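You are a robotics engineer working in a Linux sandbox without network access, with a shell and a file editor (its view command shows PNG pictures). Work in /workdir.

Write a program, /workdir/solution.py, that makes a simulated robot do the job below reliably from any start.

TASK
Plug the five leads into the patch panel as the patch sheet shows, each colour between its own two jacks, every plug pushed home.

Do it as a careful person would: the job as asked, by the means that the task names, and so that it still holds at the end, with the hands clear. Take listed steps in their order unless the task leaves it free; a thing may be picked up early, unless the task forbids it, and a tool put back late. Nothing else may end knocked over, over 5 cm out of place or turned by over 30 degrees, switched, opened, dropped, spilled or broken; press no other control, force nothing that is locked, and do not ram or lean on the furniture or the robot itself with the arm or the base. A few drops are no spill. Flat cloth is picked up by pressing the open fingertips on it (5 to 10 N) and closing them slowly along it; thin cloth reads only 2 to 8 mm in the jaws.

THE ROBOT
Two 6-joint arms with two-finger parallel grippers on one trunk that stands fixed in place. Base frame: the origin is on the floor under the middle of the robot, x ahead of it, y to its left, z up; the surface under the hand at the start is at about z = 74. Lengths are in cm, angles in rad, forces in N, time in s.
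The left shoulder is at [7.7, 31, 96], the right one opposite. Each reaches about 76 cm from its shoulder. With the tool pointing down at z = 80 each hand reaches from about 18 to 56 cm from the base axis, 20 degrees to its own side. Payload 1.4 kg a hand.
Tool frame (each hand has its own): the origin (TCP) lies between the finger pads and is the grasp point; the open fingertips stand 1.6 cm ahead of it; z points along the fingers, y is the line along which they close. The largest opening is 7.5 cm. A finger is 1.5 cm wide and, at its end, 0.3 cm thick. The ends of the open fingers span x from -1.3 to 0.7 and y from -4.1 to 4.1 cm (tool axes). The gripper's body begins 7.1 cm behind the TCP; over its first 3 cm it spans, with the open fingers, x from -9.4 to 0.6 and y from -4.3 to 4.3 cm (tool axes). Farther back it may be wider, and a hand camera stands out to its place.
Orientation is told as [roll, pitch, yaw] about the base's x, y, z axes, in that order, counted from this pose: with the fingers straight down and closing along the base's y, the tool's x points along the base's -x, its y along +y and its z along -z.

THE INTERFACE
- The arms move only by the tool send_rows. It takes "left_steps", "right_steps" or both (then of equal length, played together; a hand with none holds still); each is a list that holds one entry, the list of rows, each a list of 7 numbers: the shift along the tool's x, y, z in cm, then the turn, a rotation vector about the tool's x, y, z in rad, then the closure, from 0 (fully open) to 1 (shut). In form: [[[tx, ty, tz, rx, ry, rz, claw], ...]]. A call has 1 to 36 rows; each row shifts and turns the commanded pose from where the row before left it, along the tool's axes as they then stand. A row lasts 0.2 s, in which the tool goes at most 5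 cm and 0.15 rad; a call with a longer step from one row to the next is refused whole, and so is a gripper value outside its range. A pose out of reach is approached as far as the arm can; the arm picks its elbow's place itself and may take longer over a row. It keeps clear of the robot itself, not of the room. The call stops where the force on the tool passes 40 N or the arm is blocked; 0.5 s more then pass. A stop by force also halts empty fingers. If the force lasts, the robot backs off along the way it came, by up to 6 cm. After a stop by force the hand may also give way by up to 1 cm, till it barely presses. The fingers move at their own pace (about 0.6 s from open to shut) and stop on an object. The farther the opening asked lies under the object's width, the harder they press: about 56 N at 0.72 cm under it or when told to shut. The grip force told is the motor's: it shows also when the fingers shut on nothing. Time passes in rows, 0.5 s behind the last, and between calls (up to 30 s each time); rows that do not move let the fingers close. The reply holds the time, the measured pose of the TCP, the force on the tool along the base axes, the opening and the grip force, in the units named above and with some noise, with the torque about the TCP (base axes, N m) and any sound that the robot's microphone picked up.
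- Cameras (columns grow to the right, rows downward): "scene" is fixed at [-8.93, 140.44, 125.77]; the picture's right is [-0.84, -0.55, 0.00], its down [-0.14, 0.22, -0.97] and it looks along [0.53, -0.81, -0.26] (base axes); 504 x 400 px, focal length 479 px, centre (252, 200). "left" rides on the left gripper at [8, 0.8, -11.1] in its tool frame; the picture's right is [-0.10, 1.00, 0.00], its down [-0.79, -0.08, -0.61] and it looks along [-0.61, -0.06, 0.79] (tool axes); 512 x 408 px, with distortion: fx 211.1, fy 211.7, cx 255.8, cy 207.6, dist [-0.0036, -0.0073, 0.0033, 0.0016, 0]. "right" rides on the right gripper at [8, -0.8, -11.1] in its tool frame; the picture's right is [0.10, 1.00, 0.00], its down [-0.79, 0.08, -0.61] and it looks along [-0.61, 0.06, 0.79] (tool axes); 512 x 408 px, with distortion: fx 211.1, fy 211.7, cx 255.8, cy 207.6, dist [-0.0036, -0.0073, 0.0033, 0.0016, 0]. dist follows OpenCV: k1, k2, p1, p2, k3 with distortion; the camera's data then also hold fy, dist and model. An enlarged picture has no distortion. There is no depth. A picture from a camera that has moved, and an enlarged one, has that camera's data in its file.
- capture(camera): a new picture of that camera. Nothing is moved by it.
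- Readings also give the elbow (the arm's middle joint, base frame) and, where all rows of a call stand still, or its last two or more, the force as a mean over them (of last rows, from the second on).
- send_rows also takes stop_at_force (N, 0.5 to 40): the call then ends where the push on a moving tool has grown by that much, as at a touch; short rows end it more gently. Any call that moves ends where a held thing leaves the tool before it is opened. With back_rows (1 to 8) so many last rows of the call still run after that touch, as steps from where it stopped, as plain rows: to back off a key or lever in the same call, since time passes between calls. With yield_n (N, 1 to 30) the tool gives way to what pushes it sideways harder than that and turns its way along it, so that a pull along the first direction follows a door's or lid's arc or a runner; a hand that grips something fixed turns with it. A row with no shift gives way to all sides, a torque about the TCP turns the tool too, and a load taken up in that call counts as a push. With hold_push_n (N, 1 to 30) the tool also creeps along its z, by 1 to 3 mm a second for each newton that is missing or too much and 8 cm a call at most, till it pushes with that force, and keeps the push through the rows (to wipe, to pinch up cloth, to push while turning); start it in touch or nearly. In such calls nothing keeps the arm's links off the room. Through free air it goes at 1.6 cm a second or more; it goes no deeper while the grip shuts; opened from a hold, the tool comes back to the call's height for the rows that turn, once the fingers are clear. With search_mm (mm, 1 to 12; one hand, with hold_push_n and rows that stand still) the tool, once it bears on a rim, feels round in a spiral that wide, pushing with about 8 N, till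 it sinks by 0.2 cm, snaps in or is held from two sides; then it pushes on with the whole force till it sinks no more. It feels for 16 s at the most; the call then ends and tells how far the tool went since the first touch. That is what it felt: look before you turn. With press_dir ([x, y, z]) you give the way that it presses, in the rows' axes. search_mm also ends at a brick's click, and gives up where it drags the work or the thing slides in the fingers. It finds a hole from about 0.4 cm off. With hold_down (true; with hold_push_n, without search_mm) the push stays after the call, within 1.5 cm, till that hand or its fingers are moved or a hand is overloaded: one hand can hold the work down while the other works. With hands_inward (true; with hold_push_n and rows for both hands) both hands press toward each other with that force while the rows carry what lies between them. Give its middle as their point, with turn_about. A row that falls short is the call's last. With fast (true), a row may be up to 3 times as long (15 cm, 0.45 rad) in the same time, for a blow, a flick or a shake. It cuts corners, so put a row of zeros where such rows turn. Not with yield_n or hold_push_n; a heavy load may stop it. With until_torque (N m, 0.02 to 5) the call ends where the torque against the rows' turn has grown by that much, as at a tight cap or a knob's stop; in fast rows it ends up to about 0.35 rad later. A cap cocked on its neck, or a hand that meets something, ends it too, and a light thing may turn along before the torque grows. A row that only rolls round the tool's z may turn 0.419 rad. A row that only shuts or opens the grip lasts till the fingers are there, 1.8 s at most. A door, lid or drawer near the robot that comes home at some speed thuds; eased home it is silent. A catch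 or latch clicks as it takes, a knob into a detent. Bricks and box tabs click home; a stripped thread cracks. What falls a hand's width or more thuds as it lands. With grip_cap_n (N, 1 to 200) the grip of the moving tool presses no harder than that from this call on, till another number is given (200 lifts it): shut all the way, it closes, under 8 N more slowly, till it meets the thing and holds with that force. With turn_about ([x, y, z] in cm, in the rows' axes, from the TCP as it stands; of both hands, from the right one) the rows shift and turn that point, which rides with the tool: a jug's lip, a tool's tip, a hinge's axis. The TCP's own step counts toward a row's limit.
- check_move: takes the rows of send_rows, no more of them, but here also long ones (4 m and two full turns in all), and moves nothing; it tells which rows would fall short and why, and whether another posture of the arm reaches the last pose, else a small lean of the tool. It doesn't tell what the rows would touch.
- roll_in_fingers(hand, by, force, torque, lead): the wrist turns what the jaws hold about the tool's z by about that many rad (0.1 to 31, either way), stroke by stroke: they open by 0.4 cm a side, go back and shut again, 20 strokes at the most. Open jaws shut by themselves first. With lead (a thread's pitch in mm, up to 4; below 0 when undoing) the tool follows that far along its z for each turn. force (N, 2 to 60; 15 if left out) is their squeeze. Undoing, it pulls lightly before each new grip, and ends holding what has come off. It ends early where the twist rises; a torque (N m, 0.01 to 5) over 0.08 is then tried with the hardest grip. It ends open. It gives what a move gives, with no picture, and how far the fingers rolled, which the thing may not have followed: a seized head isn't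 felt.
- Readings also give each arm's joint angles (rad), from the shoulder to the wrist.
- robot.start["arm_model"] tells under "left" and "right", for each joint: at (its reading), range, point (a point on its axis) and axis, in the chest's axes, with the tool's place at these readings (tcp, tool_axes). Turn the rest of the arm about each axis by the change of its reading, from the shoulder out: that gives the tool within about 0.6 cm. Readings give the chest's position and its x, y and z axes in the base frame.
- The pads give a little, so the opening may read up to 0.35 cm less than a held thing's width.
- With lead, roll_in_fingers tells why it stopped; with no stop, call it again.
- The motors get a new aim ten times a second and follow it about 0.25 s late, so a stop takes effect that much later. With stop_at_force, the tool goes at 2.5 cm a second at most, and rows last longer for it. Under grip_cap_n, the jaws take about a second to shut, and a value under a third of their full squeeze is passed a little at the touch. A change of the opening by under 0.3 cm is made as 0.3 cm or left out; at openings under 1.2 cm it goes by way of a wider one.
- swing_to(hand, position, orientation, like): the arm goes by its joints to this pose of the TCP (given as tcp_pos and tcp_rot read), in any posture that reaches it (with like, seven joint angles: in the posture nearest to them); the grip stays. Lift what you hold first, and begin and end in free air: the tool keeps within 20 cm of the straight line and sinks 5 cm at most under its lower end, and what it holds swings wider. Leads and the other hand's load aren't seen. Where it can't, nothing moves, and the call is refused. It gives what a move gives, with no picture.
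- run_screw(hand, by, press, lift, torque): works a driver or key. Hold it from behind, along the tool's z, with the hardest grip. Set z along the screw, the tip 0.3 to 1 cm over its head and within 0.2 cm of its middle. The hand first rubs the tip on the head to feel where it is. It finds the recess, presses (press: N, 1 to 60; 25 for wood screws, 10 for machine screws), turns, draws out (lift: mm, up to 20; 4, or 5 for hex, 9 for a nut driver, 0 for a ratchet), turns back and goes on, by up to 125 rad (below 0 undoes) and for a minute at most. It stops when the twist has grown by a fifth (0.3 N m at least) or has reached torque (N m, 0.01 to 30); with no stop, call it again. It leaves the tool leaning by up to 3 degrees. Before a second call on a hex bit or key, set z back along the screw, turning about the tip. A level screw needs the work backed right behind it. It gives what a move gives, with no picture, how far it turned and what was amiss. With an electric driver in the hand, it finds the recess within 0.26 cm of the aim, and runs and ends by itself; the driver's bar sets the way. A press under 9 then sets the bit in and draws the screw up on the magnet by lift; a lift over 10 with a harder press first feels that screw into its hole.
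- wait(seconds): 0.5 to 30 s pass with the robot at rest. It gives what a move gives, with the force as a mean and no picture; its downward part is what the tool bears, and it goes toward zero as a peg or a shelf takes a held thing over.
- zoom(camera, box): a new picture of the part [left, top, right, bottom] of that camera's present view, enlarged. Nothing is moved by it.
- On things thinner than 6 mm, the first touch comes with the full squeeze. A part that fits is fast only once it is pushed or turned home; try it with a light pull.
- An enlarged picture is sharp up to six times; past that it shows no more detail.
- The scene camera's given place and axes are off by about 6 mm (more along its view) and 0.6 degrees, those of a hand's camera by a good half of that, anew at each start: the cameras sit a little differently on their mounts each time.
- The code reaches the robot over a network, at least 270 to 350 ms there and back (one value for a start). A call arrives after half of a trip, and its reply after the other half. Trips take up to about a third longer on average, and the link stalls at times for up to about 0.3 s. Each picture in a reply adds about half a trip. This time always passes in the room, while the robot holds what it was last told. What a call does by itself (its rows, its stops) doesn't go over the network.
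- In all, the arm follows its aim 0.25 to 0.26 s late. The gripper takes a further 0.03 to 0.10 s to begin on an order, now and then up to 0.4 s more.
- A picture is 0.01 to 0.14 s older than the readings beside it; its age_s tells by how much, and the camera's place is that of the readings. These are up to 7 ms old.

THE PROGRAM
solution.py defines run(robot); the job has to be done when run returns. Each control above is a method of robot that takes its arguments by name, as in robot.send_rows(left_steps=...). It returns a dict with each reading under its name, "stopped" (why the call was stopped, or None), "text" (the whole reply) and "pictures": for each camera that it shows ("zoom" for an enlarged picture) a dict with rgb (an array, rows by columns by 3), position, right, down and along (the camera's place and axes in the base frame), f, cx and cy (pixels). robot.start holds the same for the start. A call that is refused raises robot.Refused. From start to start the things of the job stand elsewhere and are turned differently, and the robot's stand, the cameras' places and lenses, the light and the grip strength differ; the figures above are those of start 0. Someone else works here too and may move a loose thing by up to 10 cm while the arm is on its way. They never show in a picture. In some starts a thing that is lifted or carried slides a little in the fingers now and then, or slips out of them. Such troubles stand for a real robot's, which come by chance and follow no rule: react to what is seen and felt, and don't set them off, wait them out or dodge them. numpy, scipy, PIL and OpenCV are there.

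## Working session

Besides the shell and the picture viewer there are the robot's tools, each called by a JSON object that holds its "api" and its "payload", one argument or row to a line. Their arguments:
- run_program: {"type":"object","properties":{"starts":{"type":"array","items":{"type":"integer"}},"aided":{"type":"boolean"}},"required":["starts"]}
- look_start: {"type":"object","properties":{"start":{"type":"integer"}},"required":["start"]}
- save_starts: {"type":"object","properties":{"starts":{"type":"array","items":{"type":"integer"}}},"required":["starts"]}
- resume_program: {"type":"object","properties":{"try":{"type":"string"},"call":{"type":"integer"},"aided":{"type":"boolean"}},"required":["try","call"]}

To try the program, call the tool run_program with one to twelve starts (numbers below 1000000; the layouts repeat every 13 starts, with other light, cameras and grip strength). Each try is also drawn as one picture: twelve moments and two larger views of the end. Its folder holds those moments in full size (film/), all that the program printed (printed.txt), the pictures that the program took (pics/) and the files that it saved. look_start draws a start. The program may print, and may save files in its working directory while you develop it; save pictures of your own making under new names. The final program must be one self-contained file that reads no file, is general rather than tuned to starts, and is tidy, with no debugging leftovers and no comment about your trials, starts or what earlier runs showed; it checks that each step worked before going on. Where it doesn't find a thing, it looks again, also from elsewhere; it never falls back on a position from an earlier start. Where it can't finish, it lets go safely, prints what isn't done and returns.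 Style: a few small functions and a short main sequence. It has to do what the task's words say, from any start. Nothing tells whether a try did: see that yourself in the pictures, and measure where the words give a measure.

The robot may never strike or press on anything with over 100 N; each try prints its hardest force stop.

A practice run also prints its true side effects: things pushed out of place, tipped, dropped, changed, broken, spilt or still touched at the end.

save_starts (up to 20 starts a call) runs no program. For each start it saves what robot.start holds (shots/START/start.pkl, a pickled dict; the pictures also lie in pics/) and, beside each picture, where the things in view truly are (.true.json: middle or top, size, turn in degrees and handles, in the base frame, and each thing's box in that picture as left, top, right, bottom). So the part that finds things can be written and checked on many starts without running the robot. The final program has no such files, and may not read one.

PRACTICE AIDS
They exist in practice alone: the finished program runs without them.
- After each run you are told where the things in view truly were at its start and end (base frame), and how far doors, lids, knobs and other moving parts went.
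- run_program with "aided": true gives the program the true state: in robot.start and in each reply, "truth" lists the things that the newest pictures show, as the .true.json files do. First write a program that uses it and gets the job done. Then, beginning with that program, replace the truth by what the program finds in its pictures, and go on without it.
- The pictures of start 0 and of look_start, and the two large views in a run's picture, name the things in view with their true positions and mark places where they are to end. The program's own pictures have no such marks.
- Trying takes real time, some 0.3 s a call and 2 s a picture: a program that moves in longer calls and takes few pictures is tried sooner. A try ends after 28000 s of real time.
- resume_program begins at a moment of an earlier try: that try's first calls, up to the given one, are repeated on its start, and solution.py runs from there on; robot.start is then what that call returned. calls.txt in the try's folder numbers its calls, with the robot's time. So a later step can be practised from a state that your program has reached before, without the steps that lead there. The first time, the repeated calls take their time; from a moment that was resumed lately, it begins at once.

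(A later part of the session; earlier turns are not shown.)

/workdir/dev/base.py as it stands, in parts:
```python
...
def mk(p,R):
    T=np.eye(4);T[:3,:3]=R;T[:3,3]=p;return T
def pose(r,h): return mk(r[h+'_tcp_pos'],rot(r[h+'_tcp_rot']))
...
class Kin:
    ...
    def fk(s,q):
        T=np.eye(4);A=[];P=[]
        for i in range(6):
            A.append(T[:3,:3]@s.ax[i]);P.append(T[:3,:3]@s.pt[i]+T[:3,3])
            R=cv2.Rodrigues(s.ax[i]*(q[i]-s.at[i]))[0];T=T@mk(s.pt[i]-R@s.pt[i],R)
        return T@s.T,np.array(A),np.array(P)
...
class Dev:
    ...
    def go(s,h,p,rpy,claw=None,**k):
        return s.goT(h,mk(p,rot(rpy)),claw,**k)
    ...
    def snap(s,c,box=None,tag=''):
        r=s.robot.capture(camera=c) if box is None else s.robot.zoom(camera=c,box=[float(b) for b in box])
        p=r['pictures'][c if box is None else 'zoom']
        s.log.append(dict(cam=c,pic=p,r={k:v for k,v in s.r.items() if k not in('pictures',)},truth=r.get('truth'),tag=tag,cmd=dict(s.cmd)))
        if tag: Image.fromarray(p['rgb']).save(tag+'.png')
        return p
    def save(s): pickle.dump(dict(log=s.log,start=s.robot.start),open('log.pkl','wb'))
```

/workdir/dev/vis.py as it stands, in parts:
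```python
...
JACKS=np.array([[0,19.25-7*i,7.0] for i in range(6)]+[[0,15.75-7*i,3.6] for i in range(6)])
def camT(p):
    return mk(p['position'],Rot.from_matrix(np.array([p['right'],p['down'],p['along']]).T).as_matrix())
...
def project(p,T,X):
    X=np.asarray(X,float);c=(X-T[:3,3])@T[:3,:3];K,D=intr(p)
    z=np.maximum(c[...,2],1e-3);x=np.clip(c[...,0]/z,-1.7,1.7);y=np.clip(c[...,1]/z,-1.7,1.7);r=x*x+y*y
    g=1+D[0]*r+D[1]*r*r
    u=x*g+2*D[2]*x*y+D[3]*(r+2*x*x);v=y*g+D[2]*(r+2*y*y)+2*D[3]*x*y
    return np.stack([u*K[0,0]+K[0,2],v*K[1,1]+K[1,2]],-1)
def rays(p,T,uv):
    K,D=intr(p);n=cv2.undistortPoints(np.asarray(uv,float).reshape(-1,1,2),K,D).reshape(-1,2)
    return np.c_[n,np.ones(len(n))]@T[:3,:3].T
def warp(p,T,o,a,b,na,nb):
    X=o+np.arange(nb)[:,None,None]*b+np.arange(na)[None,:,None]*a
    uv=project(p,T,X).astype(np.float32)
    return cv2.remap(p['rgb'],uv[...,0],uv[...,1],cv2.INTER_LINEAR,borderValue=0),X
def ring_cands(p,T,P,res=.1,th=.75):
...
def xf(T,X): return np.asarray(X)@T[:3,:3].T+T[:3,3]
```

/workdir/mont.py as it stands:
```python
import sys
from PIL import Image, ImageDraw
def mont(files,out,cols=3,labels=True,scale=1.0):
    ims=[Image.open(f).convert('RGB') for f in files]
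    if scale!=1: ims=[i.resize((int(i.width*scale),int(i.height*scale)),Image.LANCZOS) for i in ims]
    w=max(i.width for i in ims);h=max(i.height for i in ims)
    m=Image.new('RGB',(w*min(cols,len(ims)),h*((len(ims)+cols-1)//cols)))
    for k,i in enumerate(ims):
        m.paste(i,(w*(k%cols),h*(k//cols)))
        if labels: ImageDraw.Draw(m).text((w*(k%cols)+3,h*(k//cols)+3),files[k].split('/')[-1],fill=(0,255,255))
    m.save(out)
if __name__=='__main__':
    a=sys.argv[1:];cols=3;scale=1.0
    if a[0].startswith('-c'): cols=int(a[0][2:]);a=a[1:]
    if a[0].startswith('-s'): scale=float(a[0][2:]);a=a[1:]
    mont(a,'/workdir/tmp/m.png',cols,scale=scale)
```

View /workdir/tmp/a.png

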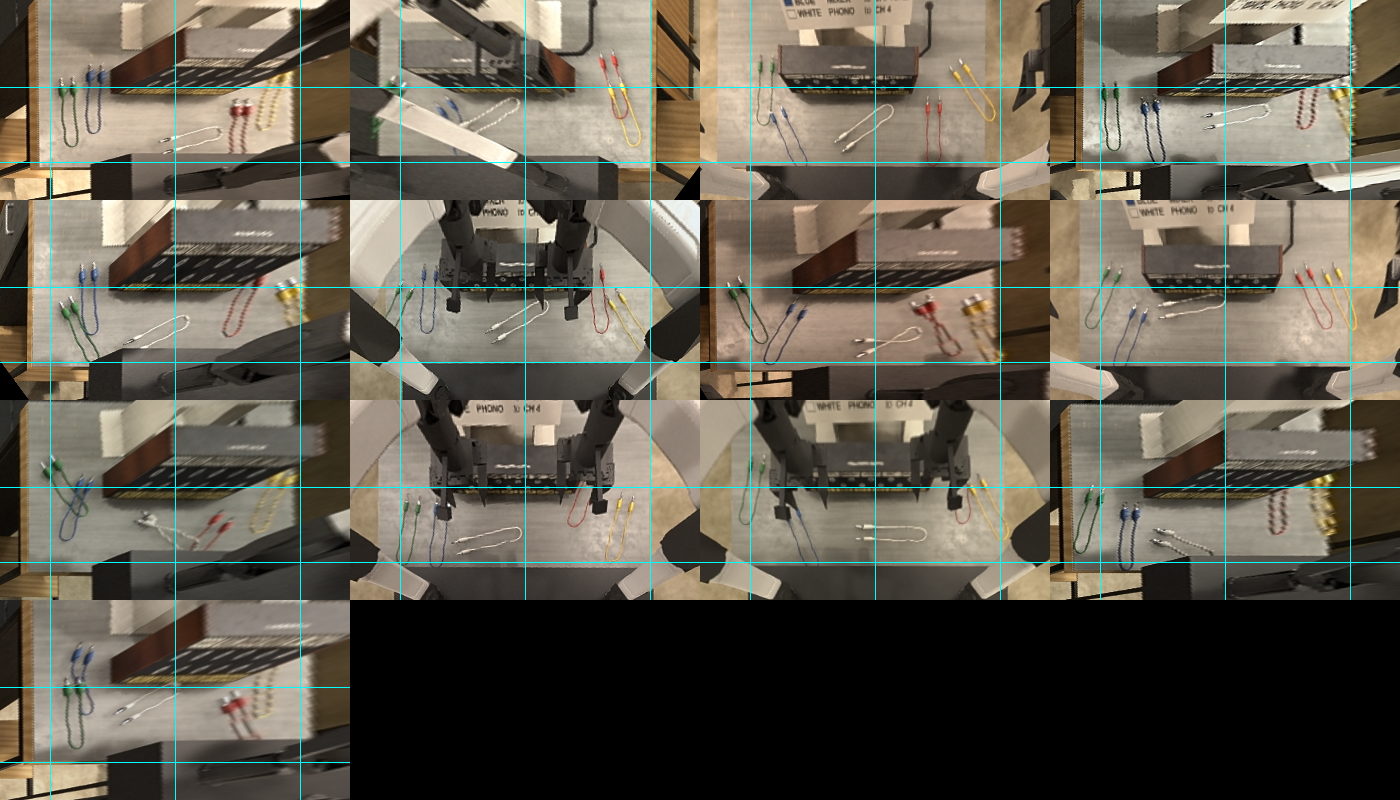

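```bash
cd /workdir; cat > tmp/t5.py <<'EOF'
exec(open('dev/base.py').read());exec(open('dev/vis.py').read())
np.set_printoptions(precision=2,suppress=True,linewidth=200)
for run in('004_start2','004_start0','004_start7'):
  L=pickle.load(open(f'runs/{run}/log.pkl','rb'))
  for e in L['log'][:8]+L['log'][24:27]:
    h=e['cam'];T=pose(e['r'],h);print(h,e['cmd'][h][:3,3],T[:3,3],np.degrees(cv2.Rodrigues(T[:3,:3].T@e['cmd'][h][:3,:3])[0].ravel()),e['r'][h+'_force'],e['r'][h+'_joint angles'])
print(open('runs/004_start2/printed.txt').read()[:1000]);print(open('runs/004_start2/calls.txt').read()[:400])
EOF
python3 tmp/t5.py
```

```text
left [31.   21.13 79.  ] [31.32 21.03 79.17] [ 0.23  0.63 -0.02] [-0.5, -1.4, 0.8] [0.22, 0.059, 0.0, 2.707, -0.169, 1.332, -0.164]
left [28.24  3.9  84.16] [27.95  4.11 84.38] [-0.44 -0.17  0.  ] [-1.0, 1.3, 0.0] [0.883, 0.283, 0.0, 2.053, 0.592, 1.815, 0.953]
left [28.45 28.39 79.36] [28.46 28.4  79.71] [0.2  0.67 0.32] [0.0, 0.2, 1.0] [0.042, -0.051, 0.0, 2.698, 0.108, 1.513, -0.065]
left [27.68 -2.89 89.41] [27.43 -2.66 89.32] [ 0.   -0.11  0.08] [-0.9, 2.1, -0.9] [1.019, 0.429, 0.0, 1.628, 1.03, 1.895, 1.63]
left [36.52 29.15 80.11] [36.31 29.23 80.07] [ 1.03 -0.13  0.22] [-1.2, -0.6, 0.2] [-0.012, 0.38, 0.0, 2.117, 0.564, 1.311, -0.84]
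left [27.18  7.37 91.45] [26.92  7.62 91.62] [-0.36 -0.31 -0.32] [-0.3, 1.6, 0.6] [0.937, 0.059, 0.0, 2.021, 0.85, 1.998, 0.946]
left [34.24 26.39 79.24] [34.62 26.09 79.48] [0.22 0.66 0.57] [-0.1, -0.4, 0.5] [0.253, 0.264, 0.0, 2.344, 0.265, 1.826, 0.197]
left [29.37 24.31 80.34] [29.87 24.7  80.05] [ 1.16 -1.64  1.63] [0.1, -0.8, -0.1] [0.344, -0.023, 0.0, 2.686, 0.031, 1.775, 0.077]
right [26.53 -7.06 81.93] [26.76 -6.76 82.17] [-0.23 -0.56 -0.46] [0.0, 1.7, 0.3] [0.915, 0.08, 0.0, 2.499, 0.026, 1.817, 0.424]
right [28.35 14.74 91.61] [28.27 15.14 92.29] [ 0.69 -0.01 -0.42] [-1.0, -4.2, 0.2] [1.169, 1.007, 0.0, 0.546, 1.414, 1.946, 0.92]
right [33.28 14.17 83.13] [33.42 14.24 83.04] [-0.75 -0.55 -0.65] [0.9, 2.4, 0.0] [1.047, 0.876, 0.0, 1.176, 0.728, 1.822, 0.632]
left [31.   21.13 79.  ] [31.28 21.06 79.38] [ 0.14  0.5  -0.15] [0.7, -0.5, 1.7] [0.218, 0.049, 0.0, 2.705, -0.154, 1.33, -0.168]
left [28.24  3.9  84.16] [28.15  3.95 84.36] [-0.44  0.   -0.  ] [-0.2, 0.1, -0.4] [0.883, 0.29, 0.0, 2.044, 0.59, 1.817, 0.953]
left [28.45 28.39 79.36] [28.54 28.38 79.5 ] [0.5  0.26 0.23] [0.6, 0.1, -0.2] [0.045, -0.031, 0.0, 2.693, 0.101, 1.52, -0.061]
left [27.68 -2.89 89.41] [27.54 -2.89 89.51] [-0.32 -0.31 -0.18] [-1.7, 2.5, -1.2] [1.019, 0.435, 0.0, 1.613, 1.037, 1.892, 1.623]
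left [36.52 29.15 80.11] [36.53 29.1  80.23] [0.67 0.03 0.14] [-1.0, -0.4, 0.6] [-0.01, 0.382, 0.0, 2.107, 0.574, 1.306, -0.841]
left [27.18  7.37 91.45] [26.95  7.38 91.39] [-0.38 -0.1   0.01] [-0.7, 1.7, 0.0] [0.942, 0.066, 0.0, 2.023, 0.84, 2.0, 0.956]
left [34.24 26.39 79.24] [34.23 26.4  79.45] [0.33 0.38 0.51] [0.4, -0.5, 0.8] [0.246, 0.253, 0.0, 2.358, 0.264, 1.824, 0.192]
left [29.37 24.31 80.34] [29.78 24.7  80.11] [ 1.14 -2.16  1.65] [1.2, 0.0, -0.4] [0.344, -0.023, 0.0, 2.681, 0.047, 1.773, 0.077]
right [26.53 -7.06 81.93] [26.54 -6.77 82.12] [-0.34 -0.39 -0.26] [-0.2, 1.1, 0.0] [0.925, 0.075, 0.0, 2.506, 0.023, 1.824, 0.429]
right [28.35 14.74 91.61] [28.55 14.92 92.11] [ 0.13 -0.42 -0.48] [-0.7, -2.9, -0.3] [1.162, 1.019, 0.0, 0.529, 1.429, 1.944, 0.918]
right [33.28 14.17 83.13] [33.39 14.3  82.9 ] [-0.87 -0.39 -0.28] [1.3, 1.7, 0.6] [1.051, 0.878, 0.0, 1.178, 0.723, 1.827, 0.628]
left [31.   21.13 79.  ] [31.4  20.97 79.19] [0.38 0.64 0.03] [0.3, -0.2, 2.2] [0.223, 0.061, 0.0, 2.705, -0.169, 1.335, -0.161]
left [28.24  3.9  84.16] [28.21  3.87 84.23] [-0.45 -0.29 -0.37] [-1.2, 0.6, 0.0] [0.881, 0.297, 0.0, 2.039, 0.59, 1.813, 0.944]
left [28.45 28.39 79.36] [28.57 28.46 79.51] [0.32 0.32 0.07] [0.2, -0.3, 0.8] [0.04, -0.033, 0.0, 2.693, 0.103, 1.515, -0.07]
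left [27.68 -2.89 89.41] [27.53 -2.89 89.54] [-0.55 -0.41 -0.01] [-0.3, 2.0, 0.0] [1.018, 0.431, 0.0, 1.618, 1.031, 1.89, 1.625]
left [36.52 29.15 80.11] [36.52 29.01 80.21] [ 0.61 -0.02  0.15] [-0.4, -0.6, 0.5] [-0.007, 0.386, 0.0, 2.101, 0.578, 1.306, -0.838]
left [27.18  7.37 91.45] [27.03  7.45 91.37] [-0.4  -0.04 -0.14] [-0.9, 1.0, -0.2] [0.941, 0.068, 0.0, 2.025, 0.838, 2.0, 0.951]
left [34.24 26.39 79.24] [34.46 26.1  79.73] [-0.02  0.99  0.41] [0.5, 0.1, 0.7] [0.251, 0.246, 0.0, 2.353, 0.267, 1.822, 0.194]
left [29.37 24.31 80.34] [29.55 24.55 80.26] [ 1.03 -1.75  1.25] [0.8, -0.5, -1.2] [0.354, -0.04, 0.0, 2.69, 0.051, 1.777, 0.08]
right [26.53 -7.06 81.93] [26.83 -6.55 82.11] [-0.73 -0.5  -0.6 ] [0.0, 2.2, -1.1] [0.923, 0.091, 0.0, 2.487, 0.031, 1.829, 0.435]
right [28.35 14.74 91.61] [28.51 14.97 92.3 ] [ 0.48 -0.26 -0.61] [-0.8, -2.6, -1.2] [1.162, 1.009, 0.0, 0.541, 1.421, 1.944, 0.918]
right [33.28 14.17 83.13] [33.5  14.33 82.77] [-0.92 -0.72 -0.65] [2.0, 3.2, 0.3] [1.047, 0.89, 0.0, 1.161, 0.733, 1.822, 0.634]

1 0.9 s send_rows
2 2.4 s send_rows
3 5.5 s send_rows
4 7.5 s send_rows
5 8.6 s send_rows
6 9.0 s capture
7 11.1 s send_rows
8 12.2 s send_rows
9 12.5 s capture
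10 14.9 s send_rows
11 16.0 s send_rows
12 16.3 s capture
13 19.2 s send_rows
14 20.3 s send_rows
15 20.7 s capture
16 24.0 s send_rows
17 25.0 s send_rows
18 25.4 s capture
19 28.0 s send_rows
20 29.1 s send_rows
21 29.5 s capture
22 31.8
```

```bash
cd /workdir; cat > tmp/t5.py <<'EOF'
exec(open('dev/base.py').read());exec(open('dev/vis.py').read())
np.set_printoptions(precision=2,suppress=True,linewidth=200)
for run in('004_start2',):
  L=pickle.load(open(f'runs/{run}/log.pkl','rb'))
  for e in L['log'][7:11]:
    h=e['cam'];T=pose(e['r'],h);print(h,e['cmd'][h][:3,3],T[:3,3],np.degrees(cv2.Rodrigues(T[:3,:3].T@e['cmd'][h][:3,:3])[0].ravel()),e['r'][h+'_force'],e['r'][h+'_joint angles'],[k for k in e['r'] if k not in L['log'][0]['r']])
EOF
python3 tmp/t5.py; cat > tmp/t6.py <<'EOF'
exec(open('dev/base.py').read());exec(open('dev/vis.py').read())
import sys
np.set_printoptions(precision=2,suppress=True,linewidth=200)
def PP(v): return mk([v[0],v[1],74],Rot.from_euler('z',v[2]).as_matrix())
def load(run,P0):
    L=pickle.load(open(f'runs/{run}/log.pkl','rb'))
    kin={h:Kin(L['start'],h) for h in('left','right')};V=[];last=None
    for e in L['log']:
        p=e['pic'];h=e['cam'];T=camT(p);c,im=ring_cands(p,T,PP(P0))
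        q=np.array(e['r'][h+'_joint angles'])[J];F,A,Pt=kin[h].fk(q);Tt=pose(e['r'],h)
        c0=Tt[:3,3]-12*Tt[:3,2]-3*Tt[:3,0];g=np.einsum('ij,ij->i',A,np.cross(c0-Pt,[0,0,-1]))
        V.append(dict(p=p,h=h,T=T,uv=project(p,T,c[:,:3]),A=A,Pt=Pt,Tt=Tt,q=q,g=g,dir=np.tanh((q-last)/.03) if last is not None else q*0));last=q
    return V
N=36
def true(v,x,use):
    x=x[6:6+N] if v['h']=='left' else x[6+N:]
    dq=x[:6]+x[12:18]*v['g']/30+x[18:24]*v['dir']+x[24:30]*np.tanh(v['g']/1.);T=np.eye(4)
    for i in range(6):
        R=cv2.Rodrigues(v['A'][i]*dq[i])[0];T=T@mk(v['Pt'][i]-R@v['Pt'][i],R)
    Tt=T@v['Tt']@mk(x[30:33],cv2.Rodrigues(x[33:36])[0])
    return Tt@np.linalg.inv(v['Tt'])@v['T']@mk(x[6:9],cv2.Rodrigues(x[9:12])[0]),Tt
def jacks(x):
    Jk=JACKS.copy();Jk[:6,2]+=x[3];Jk[6:,2]+=x[4];Jk[:,1]*=1+x[5];return xf(PP(x),Jk)
def fit(V,P0,sigs,x=None,gates=(2.2,2,1.5,.8)):
    x0=np.zeros(6+2*N);x0[:3]=P0;x=x0.copy() if x is None else x.copy()
    sig=np.r_[50,50,1,.3,.3,.001,np.tile(sigs,2)];free=sig>0;x[~free]=0
    for gate in gates:
        pairs=[]
        for v in V:
            if len(v['uv'])==0: pairs.append(([],[]));continue
            T=true(v,x,0)[0];X=jacks(x);d=rays(v['p'],T,v['uv']);n=PP(x)[:3,0];Q=T[:3,3]+d*(((X[0]-T[:3,3])@n)/(d@n))[:,None]
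            D=np.linalg.norm(Q[:,None]-X[None],axis=2);i=[k for k in range(12) if D[:,k].min()<gate];pairs.append((i,D[:,i].argmin(0)))
        def res(y):
            z=x0.copy();z[free]=y;X=jacks(z)
            return np.concatenate([(project(v['p'],true(v,z,0)[0],X[i])-v['uv'][j]).ravel()/.3 for v,(i,j) in zip(V,pairs) if len(i)]+[(y-x0[free])/sig[free]])
        s=least_squares(res,x[free],loss='soft_l1',x_scale=sig[free],max_nfev=8);x[free]=s.x
    r=np.abs(s.fun[:-free.sum()])*.3
    print('n',len(r)//2,'cost',s.cost,'med px',np.median(r).round(2),np.percentile(r,90).round(2),'panel',x[:2],np.degrees(x[2]).round(2),x[3:6]*[1,1,100])
    for h,y in(('left',x[6:6+N]),('right',x[6+N:])):
        print('  ',h,'dq',np.degrees(y[:6]),'cam',y[6:9],np.degrees(y[9:12]),'\n      grav',np.degrees(y[12:18]),'dir',np.degrees(y[18:24]),'sg',np.degrees(y[24:30]),'tool',y[30:33],np.degrees(y[33:]))
        E=np.array([np.r_[true(v,x,0)[1][:3,3]-v['Tt'][:3,3],np.degrees(cv2.Rodrigues(v['Tt'][:3,:3].T@true(v,x,0)[1][:3,:3])[0].ravel())] for v in V if v['h']==h])
        print('      tcp err mean',E.mean(0),'std',E.std(0))
    return x
o=np.ones
if __name__=='__main__':
  for run,P0 in(('004_start2',[47.7,9.3,0]),('004_start0',[47.7,4,0]),('004_start7',[47.7,5.5,0])):
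    V=load(run,P0);print(run)
    x=fit(V,P0,np.r_[.01*o(3),.05*o(3),.3*o(3),.006*o(3),0*o(24)])
    x=fit(V,P0,np.r_[.01*o(3),.05*o(3),.3*o(3),.006*o(3),.01*o(18),.3*o(3),.05*o(3)],x,(.8,))
EOF
python3 tmp/t6.py
```

```text
left [29.37 24.31 80.34] [29.87 24.7  80.05] [ 1.16 -1.64  1.63] [0.1, -0.8, -0.1] [0.344, -0.023, 0.0, 2.686, 0.031, 1.775, 0.077] []
left [29.45 -6.02 79.25] [29.86 24.66 80.06] [ -1.49  -1.06 -33.26] [0.6, 0.0, -1.5] [0.346, -0.023, 0.0, 2.686, 0.031, 1.775, 0.077] []
left [31.9  -9.55 86.46] [30.03 18.56 85.81] [  3.65  -2.6  -32.68] [-0.1, 0.4, -0.4] [0.602, 0.077, 0.0, 2.258, 0.604, 1.813, -0.051] []
left [27.23  7.05 88.03] [34.33 34.16 91.71] [  2.11  -9.61 -32.06] [-1.5, 0.4, -0.4] [-0.122, 0.005, 0.0, 2.058, 0.866, 1.429, -0.77] []
004_start2
n 328 cost 525.1618393218953 med px 0.29 0.89 panel [47.54  7.68] -1.39 [-0.47 -0.46  0.43]
   left dq [ 0.67  0.8   0.23 -0.77 -2.43  0.58] cam [-0.03  0.43 -0.28] [0.21 0.35 0.05] 
      grav [0. 0. 0. 0. 0. 0.] dir [0. 0. 0. 0. 0. 0.] sg [0. 0. 0. 0. 0. 0.] tool [0. 0. 0.] [0. 0. 0.]
      tcp err mean [-0.01 -1.02 -0.58  1.84 -0.63  0.04] std [0.54 0.14 0.16 0.91 1.53 0.07]
   right dq [-1.28  1.23  0.09  2.71  0.62  0.07] cam [0.2  0.39 0.16] [-0.36  0.18  0.2 ] 
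      grav [0. 0. 0. 0. 0. 0.] dir [0. 0. 0. 0. 0. 0.] sg [0. 0. 0. 0. 0. 0.] tool [0. 0. 0.] [0. 0. 0.]
      tcp err mean [ 0.03 -1.78 -1.04  3.41  2.4   0.44] std [0.34 0.12 0.16 0.6  0.68 0.53]
n 328 cost 236.95571880605183 med px 0.16 0.5 panel [47.38  8.01] -1.06 [-0.27 -0.25 -0.07]
   left dq [ 0.32  0.1   0.39 -0.6  -2.44 -0.02] cam [-0.05  0.35 -0.21] [0.05 0.12 0.  ] 
      grav [ 0.    0.48 -0.18  0.03  0.2   0.  ] dir [-0.1   0.01 -0.04 -0.   -0.07 -0.07] sg [ 0.   -0.14  0.28 -0.06  0.09  0.14] tool [-0.03 -0.04 -0.14] [-0.3   0.11 -0.63]
      tcp err mean [-0.16 -0.82 -0.42  1.55 -0.46 -0.35] std [0.43 0.18 0.21 0.86 1.51 0.09]
   right dq [-0.86  0.52 -0.1   2.84  0.78 -1.07] cam [0.2  0.29 0.26] [-0.17  0.08  0.09] 
      grav [0.   0.25 0.24 0.08 0.14 0.01] dir [-0.1  -0.05  0.    0.02 -0.1  -0.07] sg [ 0.   -0.01 -0.14  0.13  0.06  0.21] tool [-0.2   0.13  0.09] [-0.1   0.08  1.16]
      tcp err mean [ 0.06 -1.51 -0.75  3.11  2.21  0.11] std [0.3  0.14 0.14 0.56 0.66 0.47]
004_start0
n 203 cost 440.5510262381249 med px 0.35 1.0 panel [47.23  6.61] 0.85 [-0.58 -0.58  0.31]
   left dq [ 0.27  1.48 -0.78  2.98  2.79  0.45] cam [-0.55 -0.02 -0.19] [0.18 0.29 0.42] 
      grav [0. 0. 0. 0. 0. 0.] dir [0. 0. 0. 0. 0. 0.] sg [0. 0. 0. 0. 0. 0.] tool [0. 0. 0.] [0. 0. 0.]
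      tcp err mean [-0.85  0.65 -0.57 -0.64  3.06  0.02] std [0.4  0.41 0.31 2.66 1.8  0.84]
   right dq [ 1.68  0.83  0.29 -1.    1.88  3.05] cam [ 0.22 -0.13 -0.63] [-0.45  0.19  0.21] 
      grav [0. 0. 0. 0. 0. 0.] dir [0. 0. 0. 0. 0. 0.] sg [0. 0. 0. 0. 0. 0.] tool [0. 0. 0.] [0. 0. 0.]
      tcp err mean [-0.54  0.71 -0.62  0.8  -1.12  1.49] std [0.21 0.11 0.13 0.26 0.42 0.07]
n 239 cost 169.39928267659823 med px 0.14 0.46 panel [47.29  6.64] 1.11 [-0.57 -0.57  0.3 ]
   left dq [ 0.25  1.52 -0.75  2.77  3.   -0.15] cam [-0.52 -0.03 -0.19] [0.18 0.3  0.42] 
      grav [-0.   -0.02 -0.    0.02  0.   -0.  ] dir [-0.15 -0.06 -0.06 -0.06  0.05 -0.04] sg [ 0.    0.04  0.03  0.07  0.03 -0.03] tool [-0.    0.03  0.01] [ 0.12 -0.13  0.39]
      tcp err mean [-0.76  0.77 -0.6  -0.67  2.97  0.99] std [0.42 0.46 0.31 2.69 1.91 0.77]
   right dq [ 1.73  0.8   0.27 -1.13  2.2   2.94] cam [ 0.2 -0.1 -0.6] [-0.45  0.19  0.21] 
      grav [ 0.    0.1   0.01 -0.01  0.   -0.  ] dir [-0.13 -0.03  0.    0.01 -0.08 -0.01] sg [ 0.   -0.03 -0.02  0.04  0.01 -0.01] tool [-0.03 -0.01  0.  ] [-0.15  0.31  0.02]
      tcp err mean [-0.43  0.7  -0.64  0.8  -1.06  1.38] std [0.21 0.13 0.15 0.32 0.45 0.13]
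004_start7
n 297 cost 685.7635932051492 med px 0.36 0.91 panel [46.97  4.89] 1.74 [-0.76 -0.75  0.19]
   left dq [-2.81  1.6   0.02  3.65 -3.06 -0.23] cam [ 0.24  0.46 -0.18] [-0.19 -0.   -0.04] 
      grav [0. 0. 0. 0. 0. 0.] dir [0. 0. 0. 0. 0. 0.] sg [0. 0. 0. 0. 0. 0.] tool [0. 0. 0.] [0. 0. 0.]
      tcp err mean [-1.67  0.9  -1.17  2.64  2.75 -2.34] std [0.51 0.55 0.37 2.97 3.08 1.22]
   right dq [ 2.16  1.63  0.21 -1.1   1.95  1.8 ] cam [-0.38 -0.08 -0.44] [-0.44 -0.24 -0.11] 
      grav [0. 0. 0. 0. 0. 0.] dir [0. 0. 0. 0. 0. 0.] sg [0. 0. 0. 0. 0. 0.] tool [0. 0. 0.] [0. 0. 0.]
      tcp err mean [-0.84  0.77 -1.16  1.09 -0.72 -0.34] std [0.27 0.14 0.22 0.25 0.55 0.1 ]
n 344 cost 285.8512598844501 med px 0.17 0.54 panel [47.17  4.81] 1.74 [-0.75 -0.74  0.18]
   left dq [-2.89  1.57  0.09  3.12 -3.42 -0.23] cam [ 0.25  0.48 -0.11] [-0.2   0.   -0.04] 
      grav [-0.   -0.07  0.11  0.03  0.02 -0.  ] dir [-0.07 -0.03 -0.03 -0.01 -0.06 -0.11] sg [-0.   -0.02  0.07  0.15  0.21 -0.03] tool [-0.06  0.    0.04] [-0.34  0.11 -0.  ]
      tcp err mean [-1.57  0.81 -1.23  2.49  2.61 -2.42] std [0.48 0.57 0.35 2.82 3.19 1.16]
   right dq [ 2.13  1.46  0.2  -1.12  2.34  1.7 ] cam [-0.4  -0.06 -0.38] [-0.44 -0.24 -0.1 ] 
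      grav [ 0.    0.18  0.04 -0.05  0.    0.  ] dir [-0.11 -0.03  0.01  0.01 -0.08 -0.04] sg [-0.   -0.16 -0.01  0.01  0.02  0.11] tool [-0.05 -0.02  0.04] [-0.22  0.39  0.06]
      tcp err mean [-0.65  0.69 -1.12  1.09 -0.64 -0.33] std [0.25 0.15 0.24 0.3  0.56 0.13]
```

```bash
cd /workdir; cat > dev/e3.py <<'EOF'
def run(robot):
    d=Dev(robot)
    d.go('right',[34,-8,93],[0,0,0],.8)
    d.go('left',[34,14,100],[0,-1.2,-1.57]);d.go('left',[34,14,100],[0,-1.2,-1.57])
    d.snap('left',None,'side');d.snap('left',[130,30,380,230],'sidez')
    d.snap('right',None,'own');d.snap('right',[213,150,298,218],'ownz')
    d.go('right',[34,-8,93],[0,0,1.57],.8);d.snap('left',[130,30,380,230],'frontz')
    d.go('right',[34,-8,93],[0,0,1.57],0);d.go('right',[34,-8,93],[0,0,1.57],0);d.snap('left',[130,30,380,230],'frontz2')
    d.go('right',[25,-45,100],[0,0,0],0)
    d.go('left',[34,25,95],[0,0,0])
    # plug close-ups
    for tag,c in(('blue',[40.6,36.2,74.7]),('white',[30,13.3,74.7])):
        d.go('left',[c[0]+6,c[1],90],[0,0,0]);d.go('left',[c[0]+6,c[1],80],[0,0,0]);d.go('left',[c[0]+6,c[1],80],[0,0,0]) 
        p=d.snap('left',None,tag)
        d.snap('left',[176,20,336,148],tag+'z')
        d.go('left',[c[0]+6,c[1],92],[0,0,0])
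    d.go('left',[33,24,90],[0,-.5,0])
    d.go('left',[29.37,24.31,80.34],[0,-.5,0]);print(d.r['text'])
    d.go('left',[25,24.31,80.34],[0,-.5,0]);print(d.r['text'])
    d.snap('scene',None,'s')
    d.save()
EOF
sed -i 's/\[c\[0\]+6,c\[1\],80\]/[c[0]+(6 if tag=="white" else 4),c[1]+(0 if tag=="white" else 2),80]/g' dev/e3.py; cat dev/base.py dev/e3.py > solution.py
```

```text
(no output)
```

{"api": "run_program", "payload": {
  "starts": [2]
}}

```text
start 2: the program ran to its end; ended at 45 s after 30 calls; force stops 1, the hardest at 40 N; side effects: none; picture: runs/005_start2/film.png
truly, at the start (base frame, cm): red patch lead middle [28.9, -23.9, 74.3]; red jack plug middle [43.1, -21.4, 74.7], turned -89.0 degrees; red jack plug middle [43.1, -26.2, 74.7], turned -89.0 degrees; yellow patch lead middle [46.0, -42.7, 74.2]; yellow jack plug middle [56.0, -32.3, 74.7], turned -53.0 degrees; yellow jack plug middle [58.9, -36.2, 74.7], turned -53.0 degrees; green patch lead middle [44.7, 43.8, 74.3]; green jack plug middle [59.0, 45.4, 74.7], turned -93.0 degrees; green jack plug middle [58.7, 40.6, 74.7], turned -93.0 degrees; blue patch lead middle [26.7, 32.4, 74.3]; blue jack plug middle [38.6, 40.5, 74.7], turned -65.0 degrees; blue jack plug middle [40.6, 36.2, 74.7], turned -65.0 degrees; white patch lead middle [36.9, 0.6, 74.3]; white jack plug middle [26.3, 10.3, 74.7], turned 38.0 degrees; white jack plug middle [30.0, 13.3, 74.7], turned 38.0 degrees
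truly, at the end (base frame, cm): red patch lead middle [28.9, -23.9, 74.3]; red jack plug middle [43.1, -21.4, 74.7], turned -89.0 degrees; red jack plug middle [43.1, -26.2, 74.7], turned -89.0 degrees; yellow patch lead middle [46.0, -42.7, 74.2]; yellow jack plug middle [56.0, -32.3, 74.7], turned -53.0 degrees; yellow jack plug middle [58.9, -36.2, 74.7], turned -53.0 degrees; green patch lead middle [44.7, 43.8, 74.3]; green jack plug middle [59.0, 45.4, 74.7], turned -93.0 degrees; green jack plug middle [58.7, 40.6, 74.7], turned -93.0 degrees; blue patch lead middle [26.7, 32.4, 74.3]; blue jack plug middle [40.6, 36.2, 74.7], turned -65.0 degrees; white patch lead middle [36.9, 0.6, 74.3]; white jack plug middle [26.3, 10.3, 74.7], turned 38.0 degrees; white jack plug middle [30.0, 13.3, 74.7], turned 38.0 degrees
STOP stopped in row 3 (left hand): the force on the tool passed its limit at 40 N (the readings are from after the stop); the commanded pose is now the measured one
time_s: 42.8
left_tcp_pos: [30.11, 24.52, 81.02]
left_tcp_rot: [0.0, -0.511, -0.002]
left_force: [-0.1, 0.6, 0.7]
left_ft_torque: [-0.02, 0.07, 0.03]
left_gripper_width: 7.5
left_finger_force: 0.1
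left_joint angles: [0.271, -0.096, 0.0, 2.707, 0.033, 1.702, 0.234]
left_elbow: [5.5, 30.11, 122.3]
left hand out of reach, approached as far as the arm can: row 3 (row 3: the arm would meet the robot's body; short by 0.7 cm and 0.0 rad)
right_tcp_pos: [24.73, -44.95, 100.06]
right_tcp_rot: [-0.005, -0.003, 0.002]
right_force: [-0.4, 0.5, -0.2]
right_ft_torque: [0.0, 0.01, -0.02]
right_gripper_width: 7.5
right_finger_force: 0.1
right_joint angles: [-0.572, 0.01, 0.0, 1.733, 1.393, 1.573, -0.574]
right_elbow: [7.89, -31.21, 122.39]
left joints allow a turn about the tool's z of: [2.443, -1.92]
chest position: [0.0, -0.01, 96.0]
chest axes: [[1.0, 0.0, 0.0], [0.0, 1.0, 0.0], [0.0, 0.0, 1.0]]
head pan, tilt: [0.035, 1.077]
stops so far: 1, the hardest at 40 N
time_s: 43.9
left_tcp_pos: [30.1, 24.51, 81.01]
left_tcp_rot: [0.001, -0.511, -0.004]
left_force: [-0.3, -0.8, 0.7]
left_ft_torque: [0.01, -0.01, -0.03]
left_gripper_width: 7.5
left_finger_force: 0.1
left_joint angles: [0.271, -0.096, 0.0, 2.707, 0.035, 1.702, 0.234]
left_elbow: [5.5, 30.11, 122.3]
left hand out of reach, approached as far as the arm can: row 1 (row 1: the arm would meet the robot's body; short by 2.2 cm and 0.0 rad)
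right_tcp_pos: [24.73, -44.95, 100.06]
right_tcp_rot: [-0.005, -0.003, 0.002]
right_force: [-0.4, 0.1, 0.7]
right_ft_torque: [0.0, -0.01, -0.02]
right_gripper_width: 7.5
right_finger_force: 0.1
right_joint angles: [-0.572, 0.01, 0.0, 1.733, 1.393, 1.573, -0.574]
right_elbow: [7.89, -31.21, 122.39]
left joints allow a turn about the tool's z of: [2.443, -1.92]
chest position: [0.0, -0.01, 96.0]
chest axes: [[1.0, 0.0, 0.0], [0.0, 1.0, 0.0], [0.0, 0.0, 1.0]]
head pan, tilt: [0.035, 1.077]
stops so far: 1, the hardest at 40 N
```

```bash
cd /workdir/runs/005_start2; cat calls.txt | tr '\n' ';'; python3 ../../mont.py side.png sidez.png frontz.png frontz2.png own.png ownz.png blue.png bluez.png whitez.png
```

```text
1 2.5 s send_rows;2 6.2 s send_rows;3 7.3 s send_rows;4 7.7 s capture;5 8.3 s zoom;6 9.0 s capture;7 9.7 s zoom;8 13.3 s send_rows;9 13.8 s zoom;10 15.5 s send_rows;11 16.6 s send_rows;12 16.9 s zoom;13 20.5 s send_rows;14 24.3 s send_rows;15 26.2 s send_rows;16 27.7 s send_rows;17 29.0 s send_rows;18 29.4 s capture;19 30.0 s zoom;20 32.0 s send_rows;21 34.3 s send_rows;22 35.8 s send_rows;23 36.8 s send_rows;24 37.2 s capture;25 37.9 s zoom;26 39.6 s send_rows;27 41.3 s send_rows;28 42.8 s send_rows;29 43.9 s send_rows;30 44.2 s capture;
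```

View /workdir/tmp/m.png

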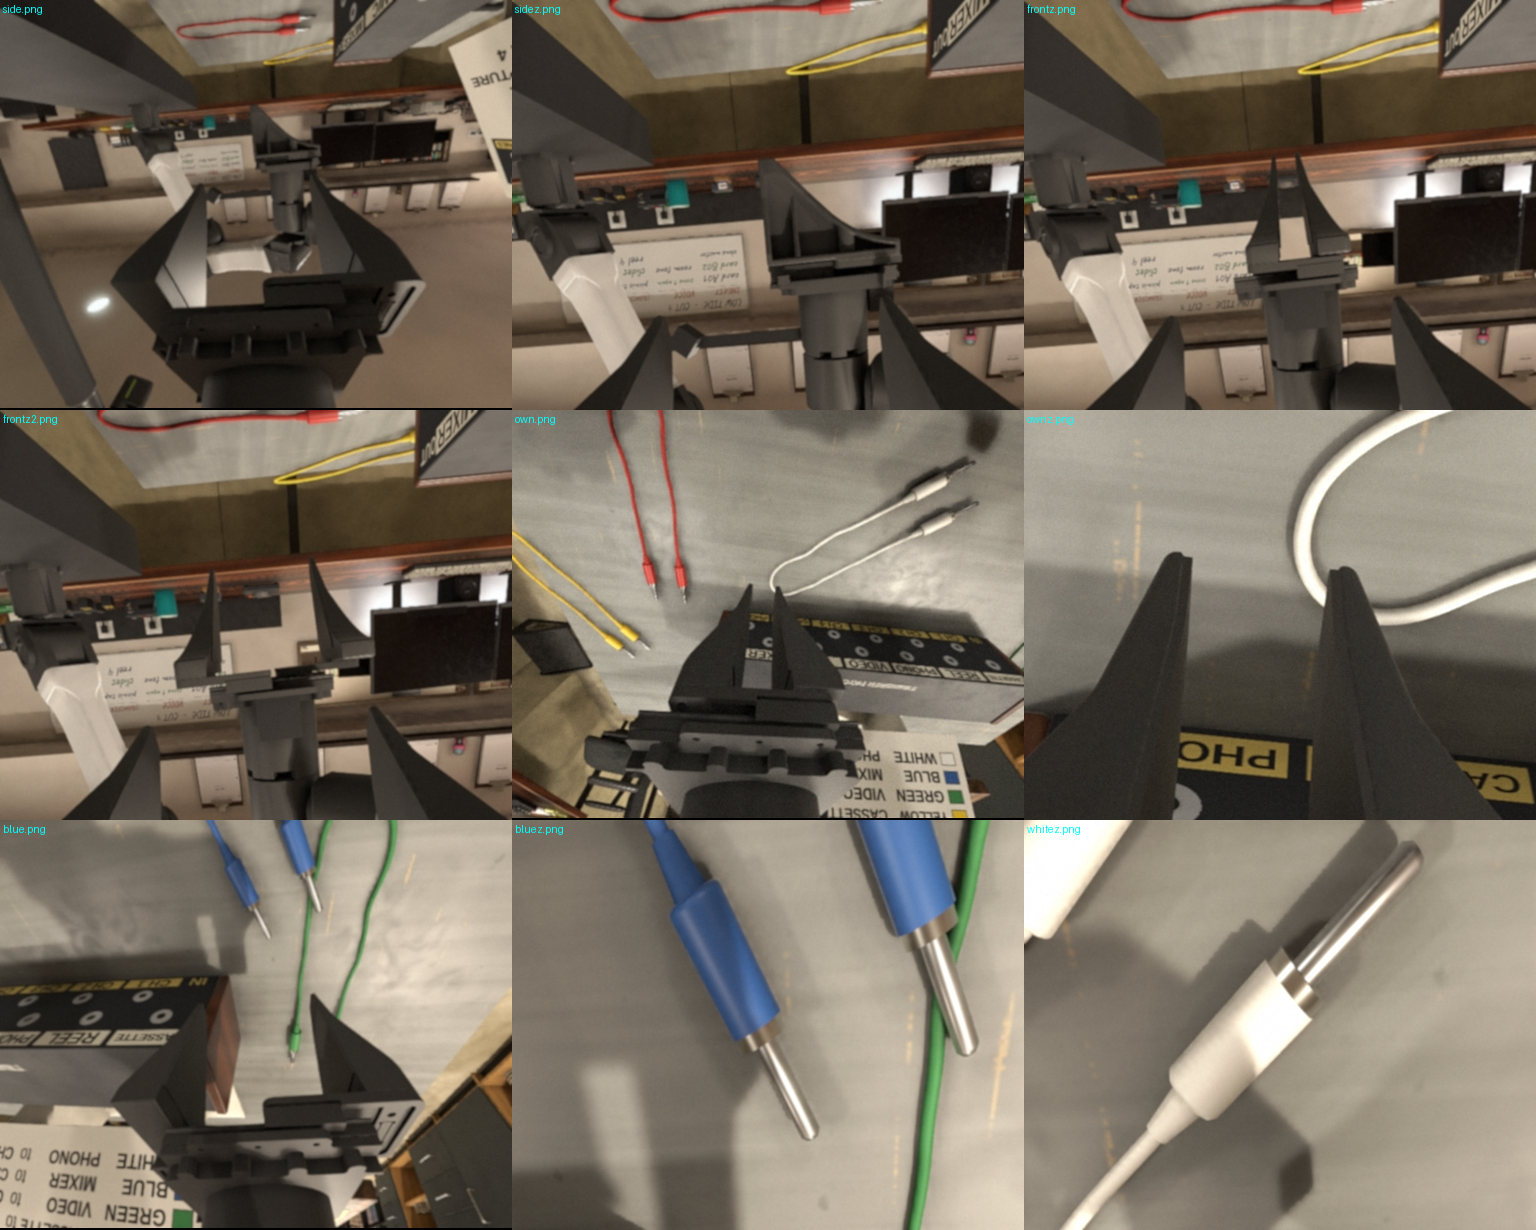

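```bash
cd /workdir; cat > tmp/t7.py <<'EOF'
exec(open('tmp/t6.py').read().split("if __name__")[0])
V=load('004_start2',[47.7,9.3,0])
x=fit(V,[47.7,9.3,0],np.r_[.02*o(3),.05*o(3),.3*o(3),.006*o(3),0*o(24)])
L=pickle.load(open('runs/005_start2/log.pkl','rb'));kin={h:Kin(L['start'],h) for h in('left','right')}
def view(e,h):
    q=np.array(e['r'][h+'_joint angles'])[J];F,A,Pt=kin[h].fk(q);return dict(p=e['pic'],h=h,T=camT(e['pic']),A=A,Pt=Pt,Tt=pose(e['r'],h),g=q*0,dir=q*0)
E={e['tag']:e for e in L['log']}
def grid(im,res,x0,y0):
    im=np.clip(255*(im/255.)**.6,0,255).astype(np.uint8).copy();n=int(1/res)
    for i in range(0,im.shape[1],n): im[::4,i]=(0,255,255); cv2.putText(im,str(x0+i//n),(i+2,12),0,.35,(255,0,0))
    for i in range(0,im.shape[0],n): im[i,::4]=(0,255,255); cv2.putText(im,str(y0+i//n),(2,i-2),0,.35,(255,0,0))
    return im
ims=[]
e=E['sidez'];T=true(view(e,'left'),x,0)[0];Tt=true(view(e,'right'),x,0)[1]
im,X=warp(e['pic'],T,xf(Tt,[-12,.75,-17]),Tt[:3,0]/30,Tt[:3,2]/30,23*30,21*30);ims.append(grid(im,1/30,-12,-17))
e=E['frontz'];T=true(view(e,'left'),x,0)[0];Tt=true(view(e,'right'),x,0)[1]
im,X=warp(e['pic'],T,xf(Tt,[0,-8,-17]),Tt[:3,1]/30,Tt[:3,2]/30,16*30,21*30);ims.append(grid(im,1/30,-8,-17))
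top=np.hstack(ims);ims=[]
for tag,c,a in(('bluez',[40.6,36.2,74.75],25),('whitez',[30,13.3,74.75],128)):
    e=E[tag];T=true(view(e,'left'),x,0)[0];u=np.array([np.cos(np.radians(a)),np.sin(np.radians(a)),0]);w=np.cross([0,0,1],u)
    c=np.array(c)+[0,-1.3,-.5]
    im,X=warp(e['pic'],T,c-6*u-2*w,u/45,w/45,585,180);ims.append(grid(im,1/45,-6,-2))
Image.fromarray(np.vstack([top,np.hstack(ims)])).save('tmp/a.png')
EOF
python3 tmp/t7.py
```

```text
n 328 cost 522.3536088865038 med px 0.28 0.9 panel [47.54  7.68] -1.4 [-0.47 -0.46  0.42]
   left dq [ 0.68  0.81  0.23 -0.77 -2.43  0.59] cam [-0.03  0.43 -0.28] [0.21 0.35 0.05] 
      grav [0. 0. 0. 0. 0. 0.] dir [0. 0. 0. 0. 0. 0.] sg [0. 0. 0. 0. 0. 0.] tool [0. 0. 0.] [0. 0. 0.]
      tcp err mean [-0.01 -1.02 -0.59  1.84 -0.63  0.04] std [0.54 0.14 0.16 0.91 1.53 0.07]
   right dq [-1.29  1.23  0.1   2.71  0.62  0.07] cam [0.2  0.39 0.16] [-0.36  0.18  0.2 ] 
      grav [0. 0. 0. 0. 0. 0.] dir [0. 0. 0. 0. 0. 0.] sg [0. 0. 0. 0. 0. 0.] tool [0. 0. 0.] [0. 0. 0.]
      tcp err mean [ 0.03 -1.78 -1.04  3.41  2.41  0.45] std [0.34 0.12 0.16 0.61 0.68 0.53]
```

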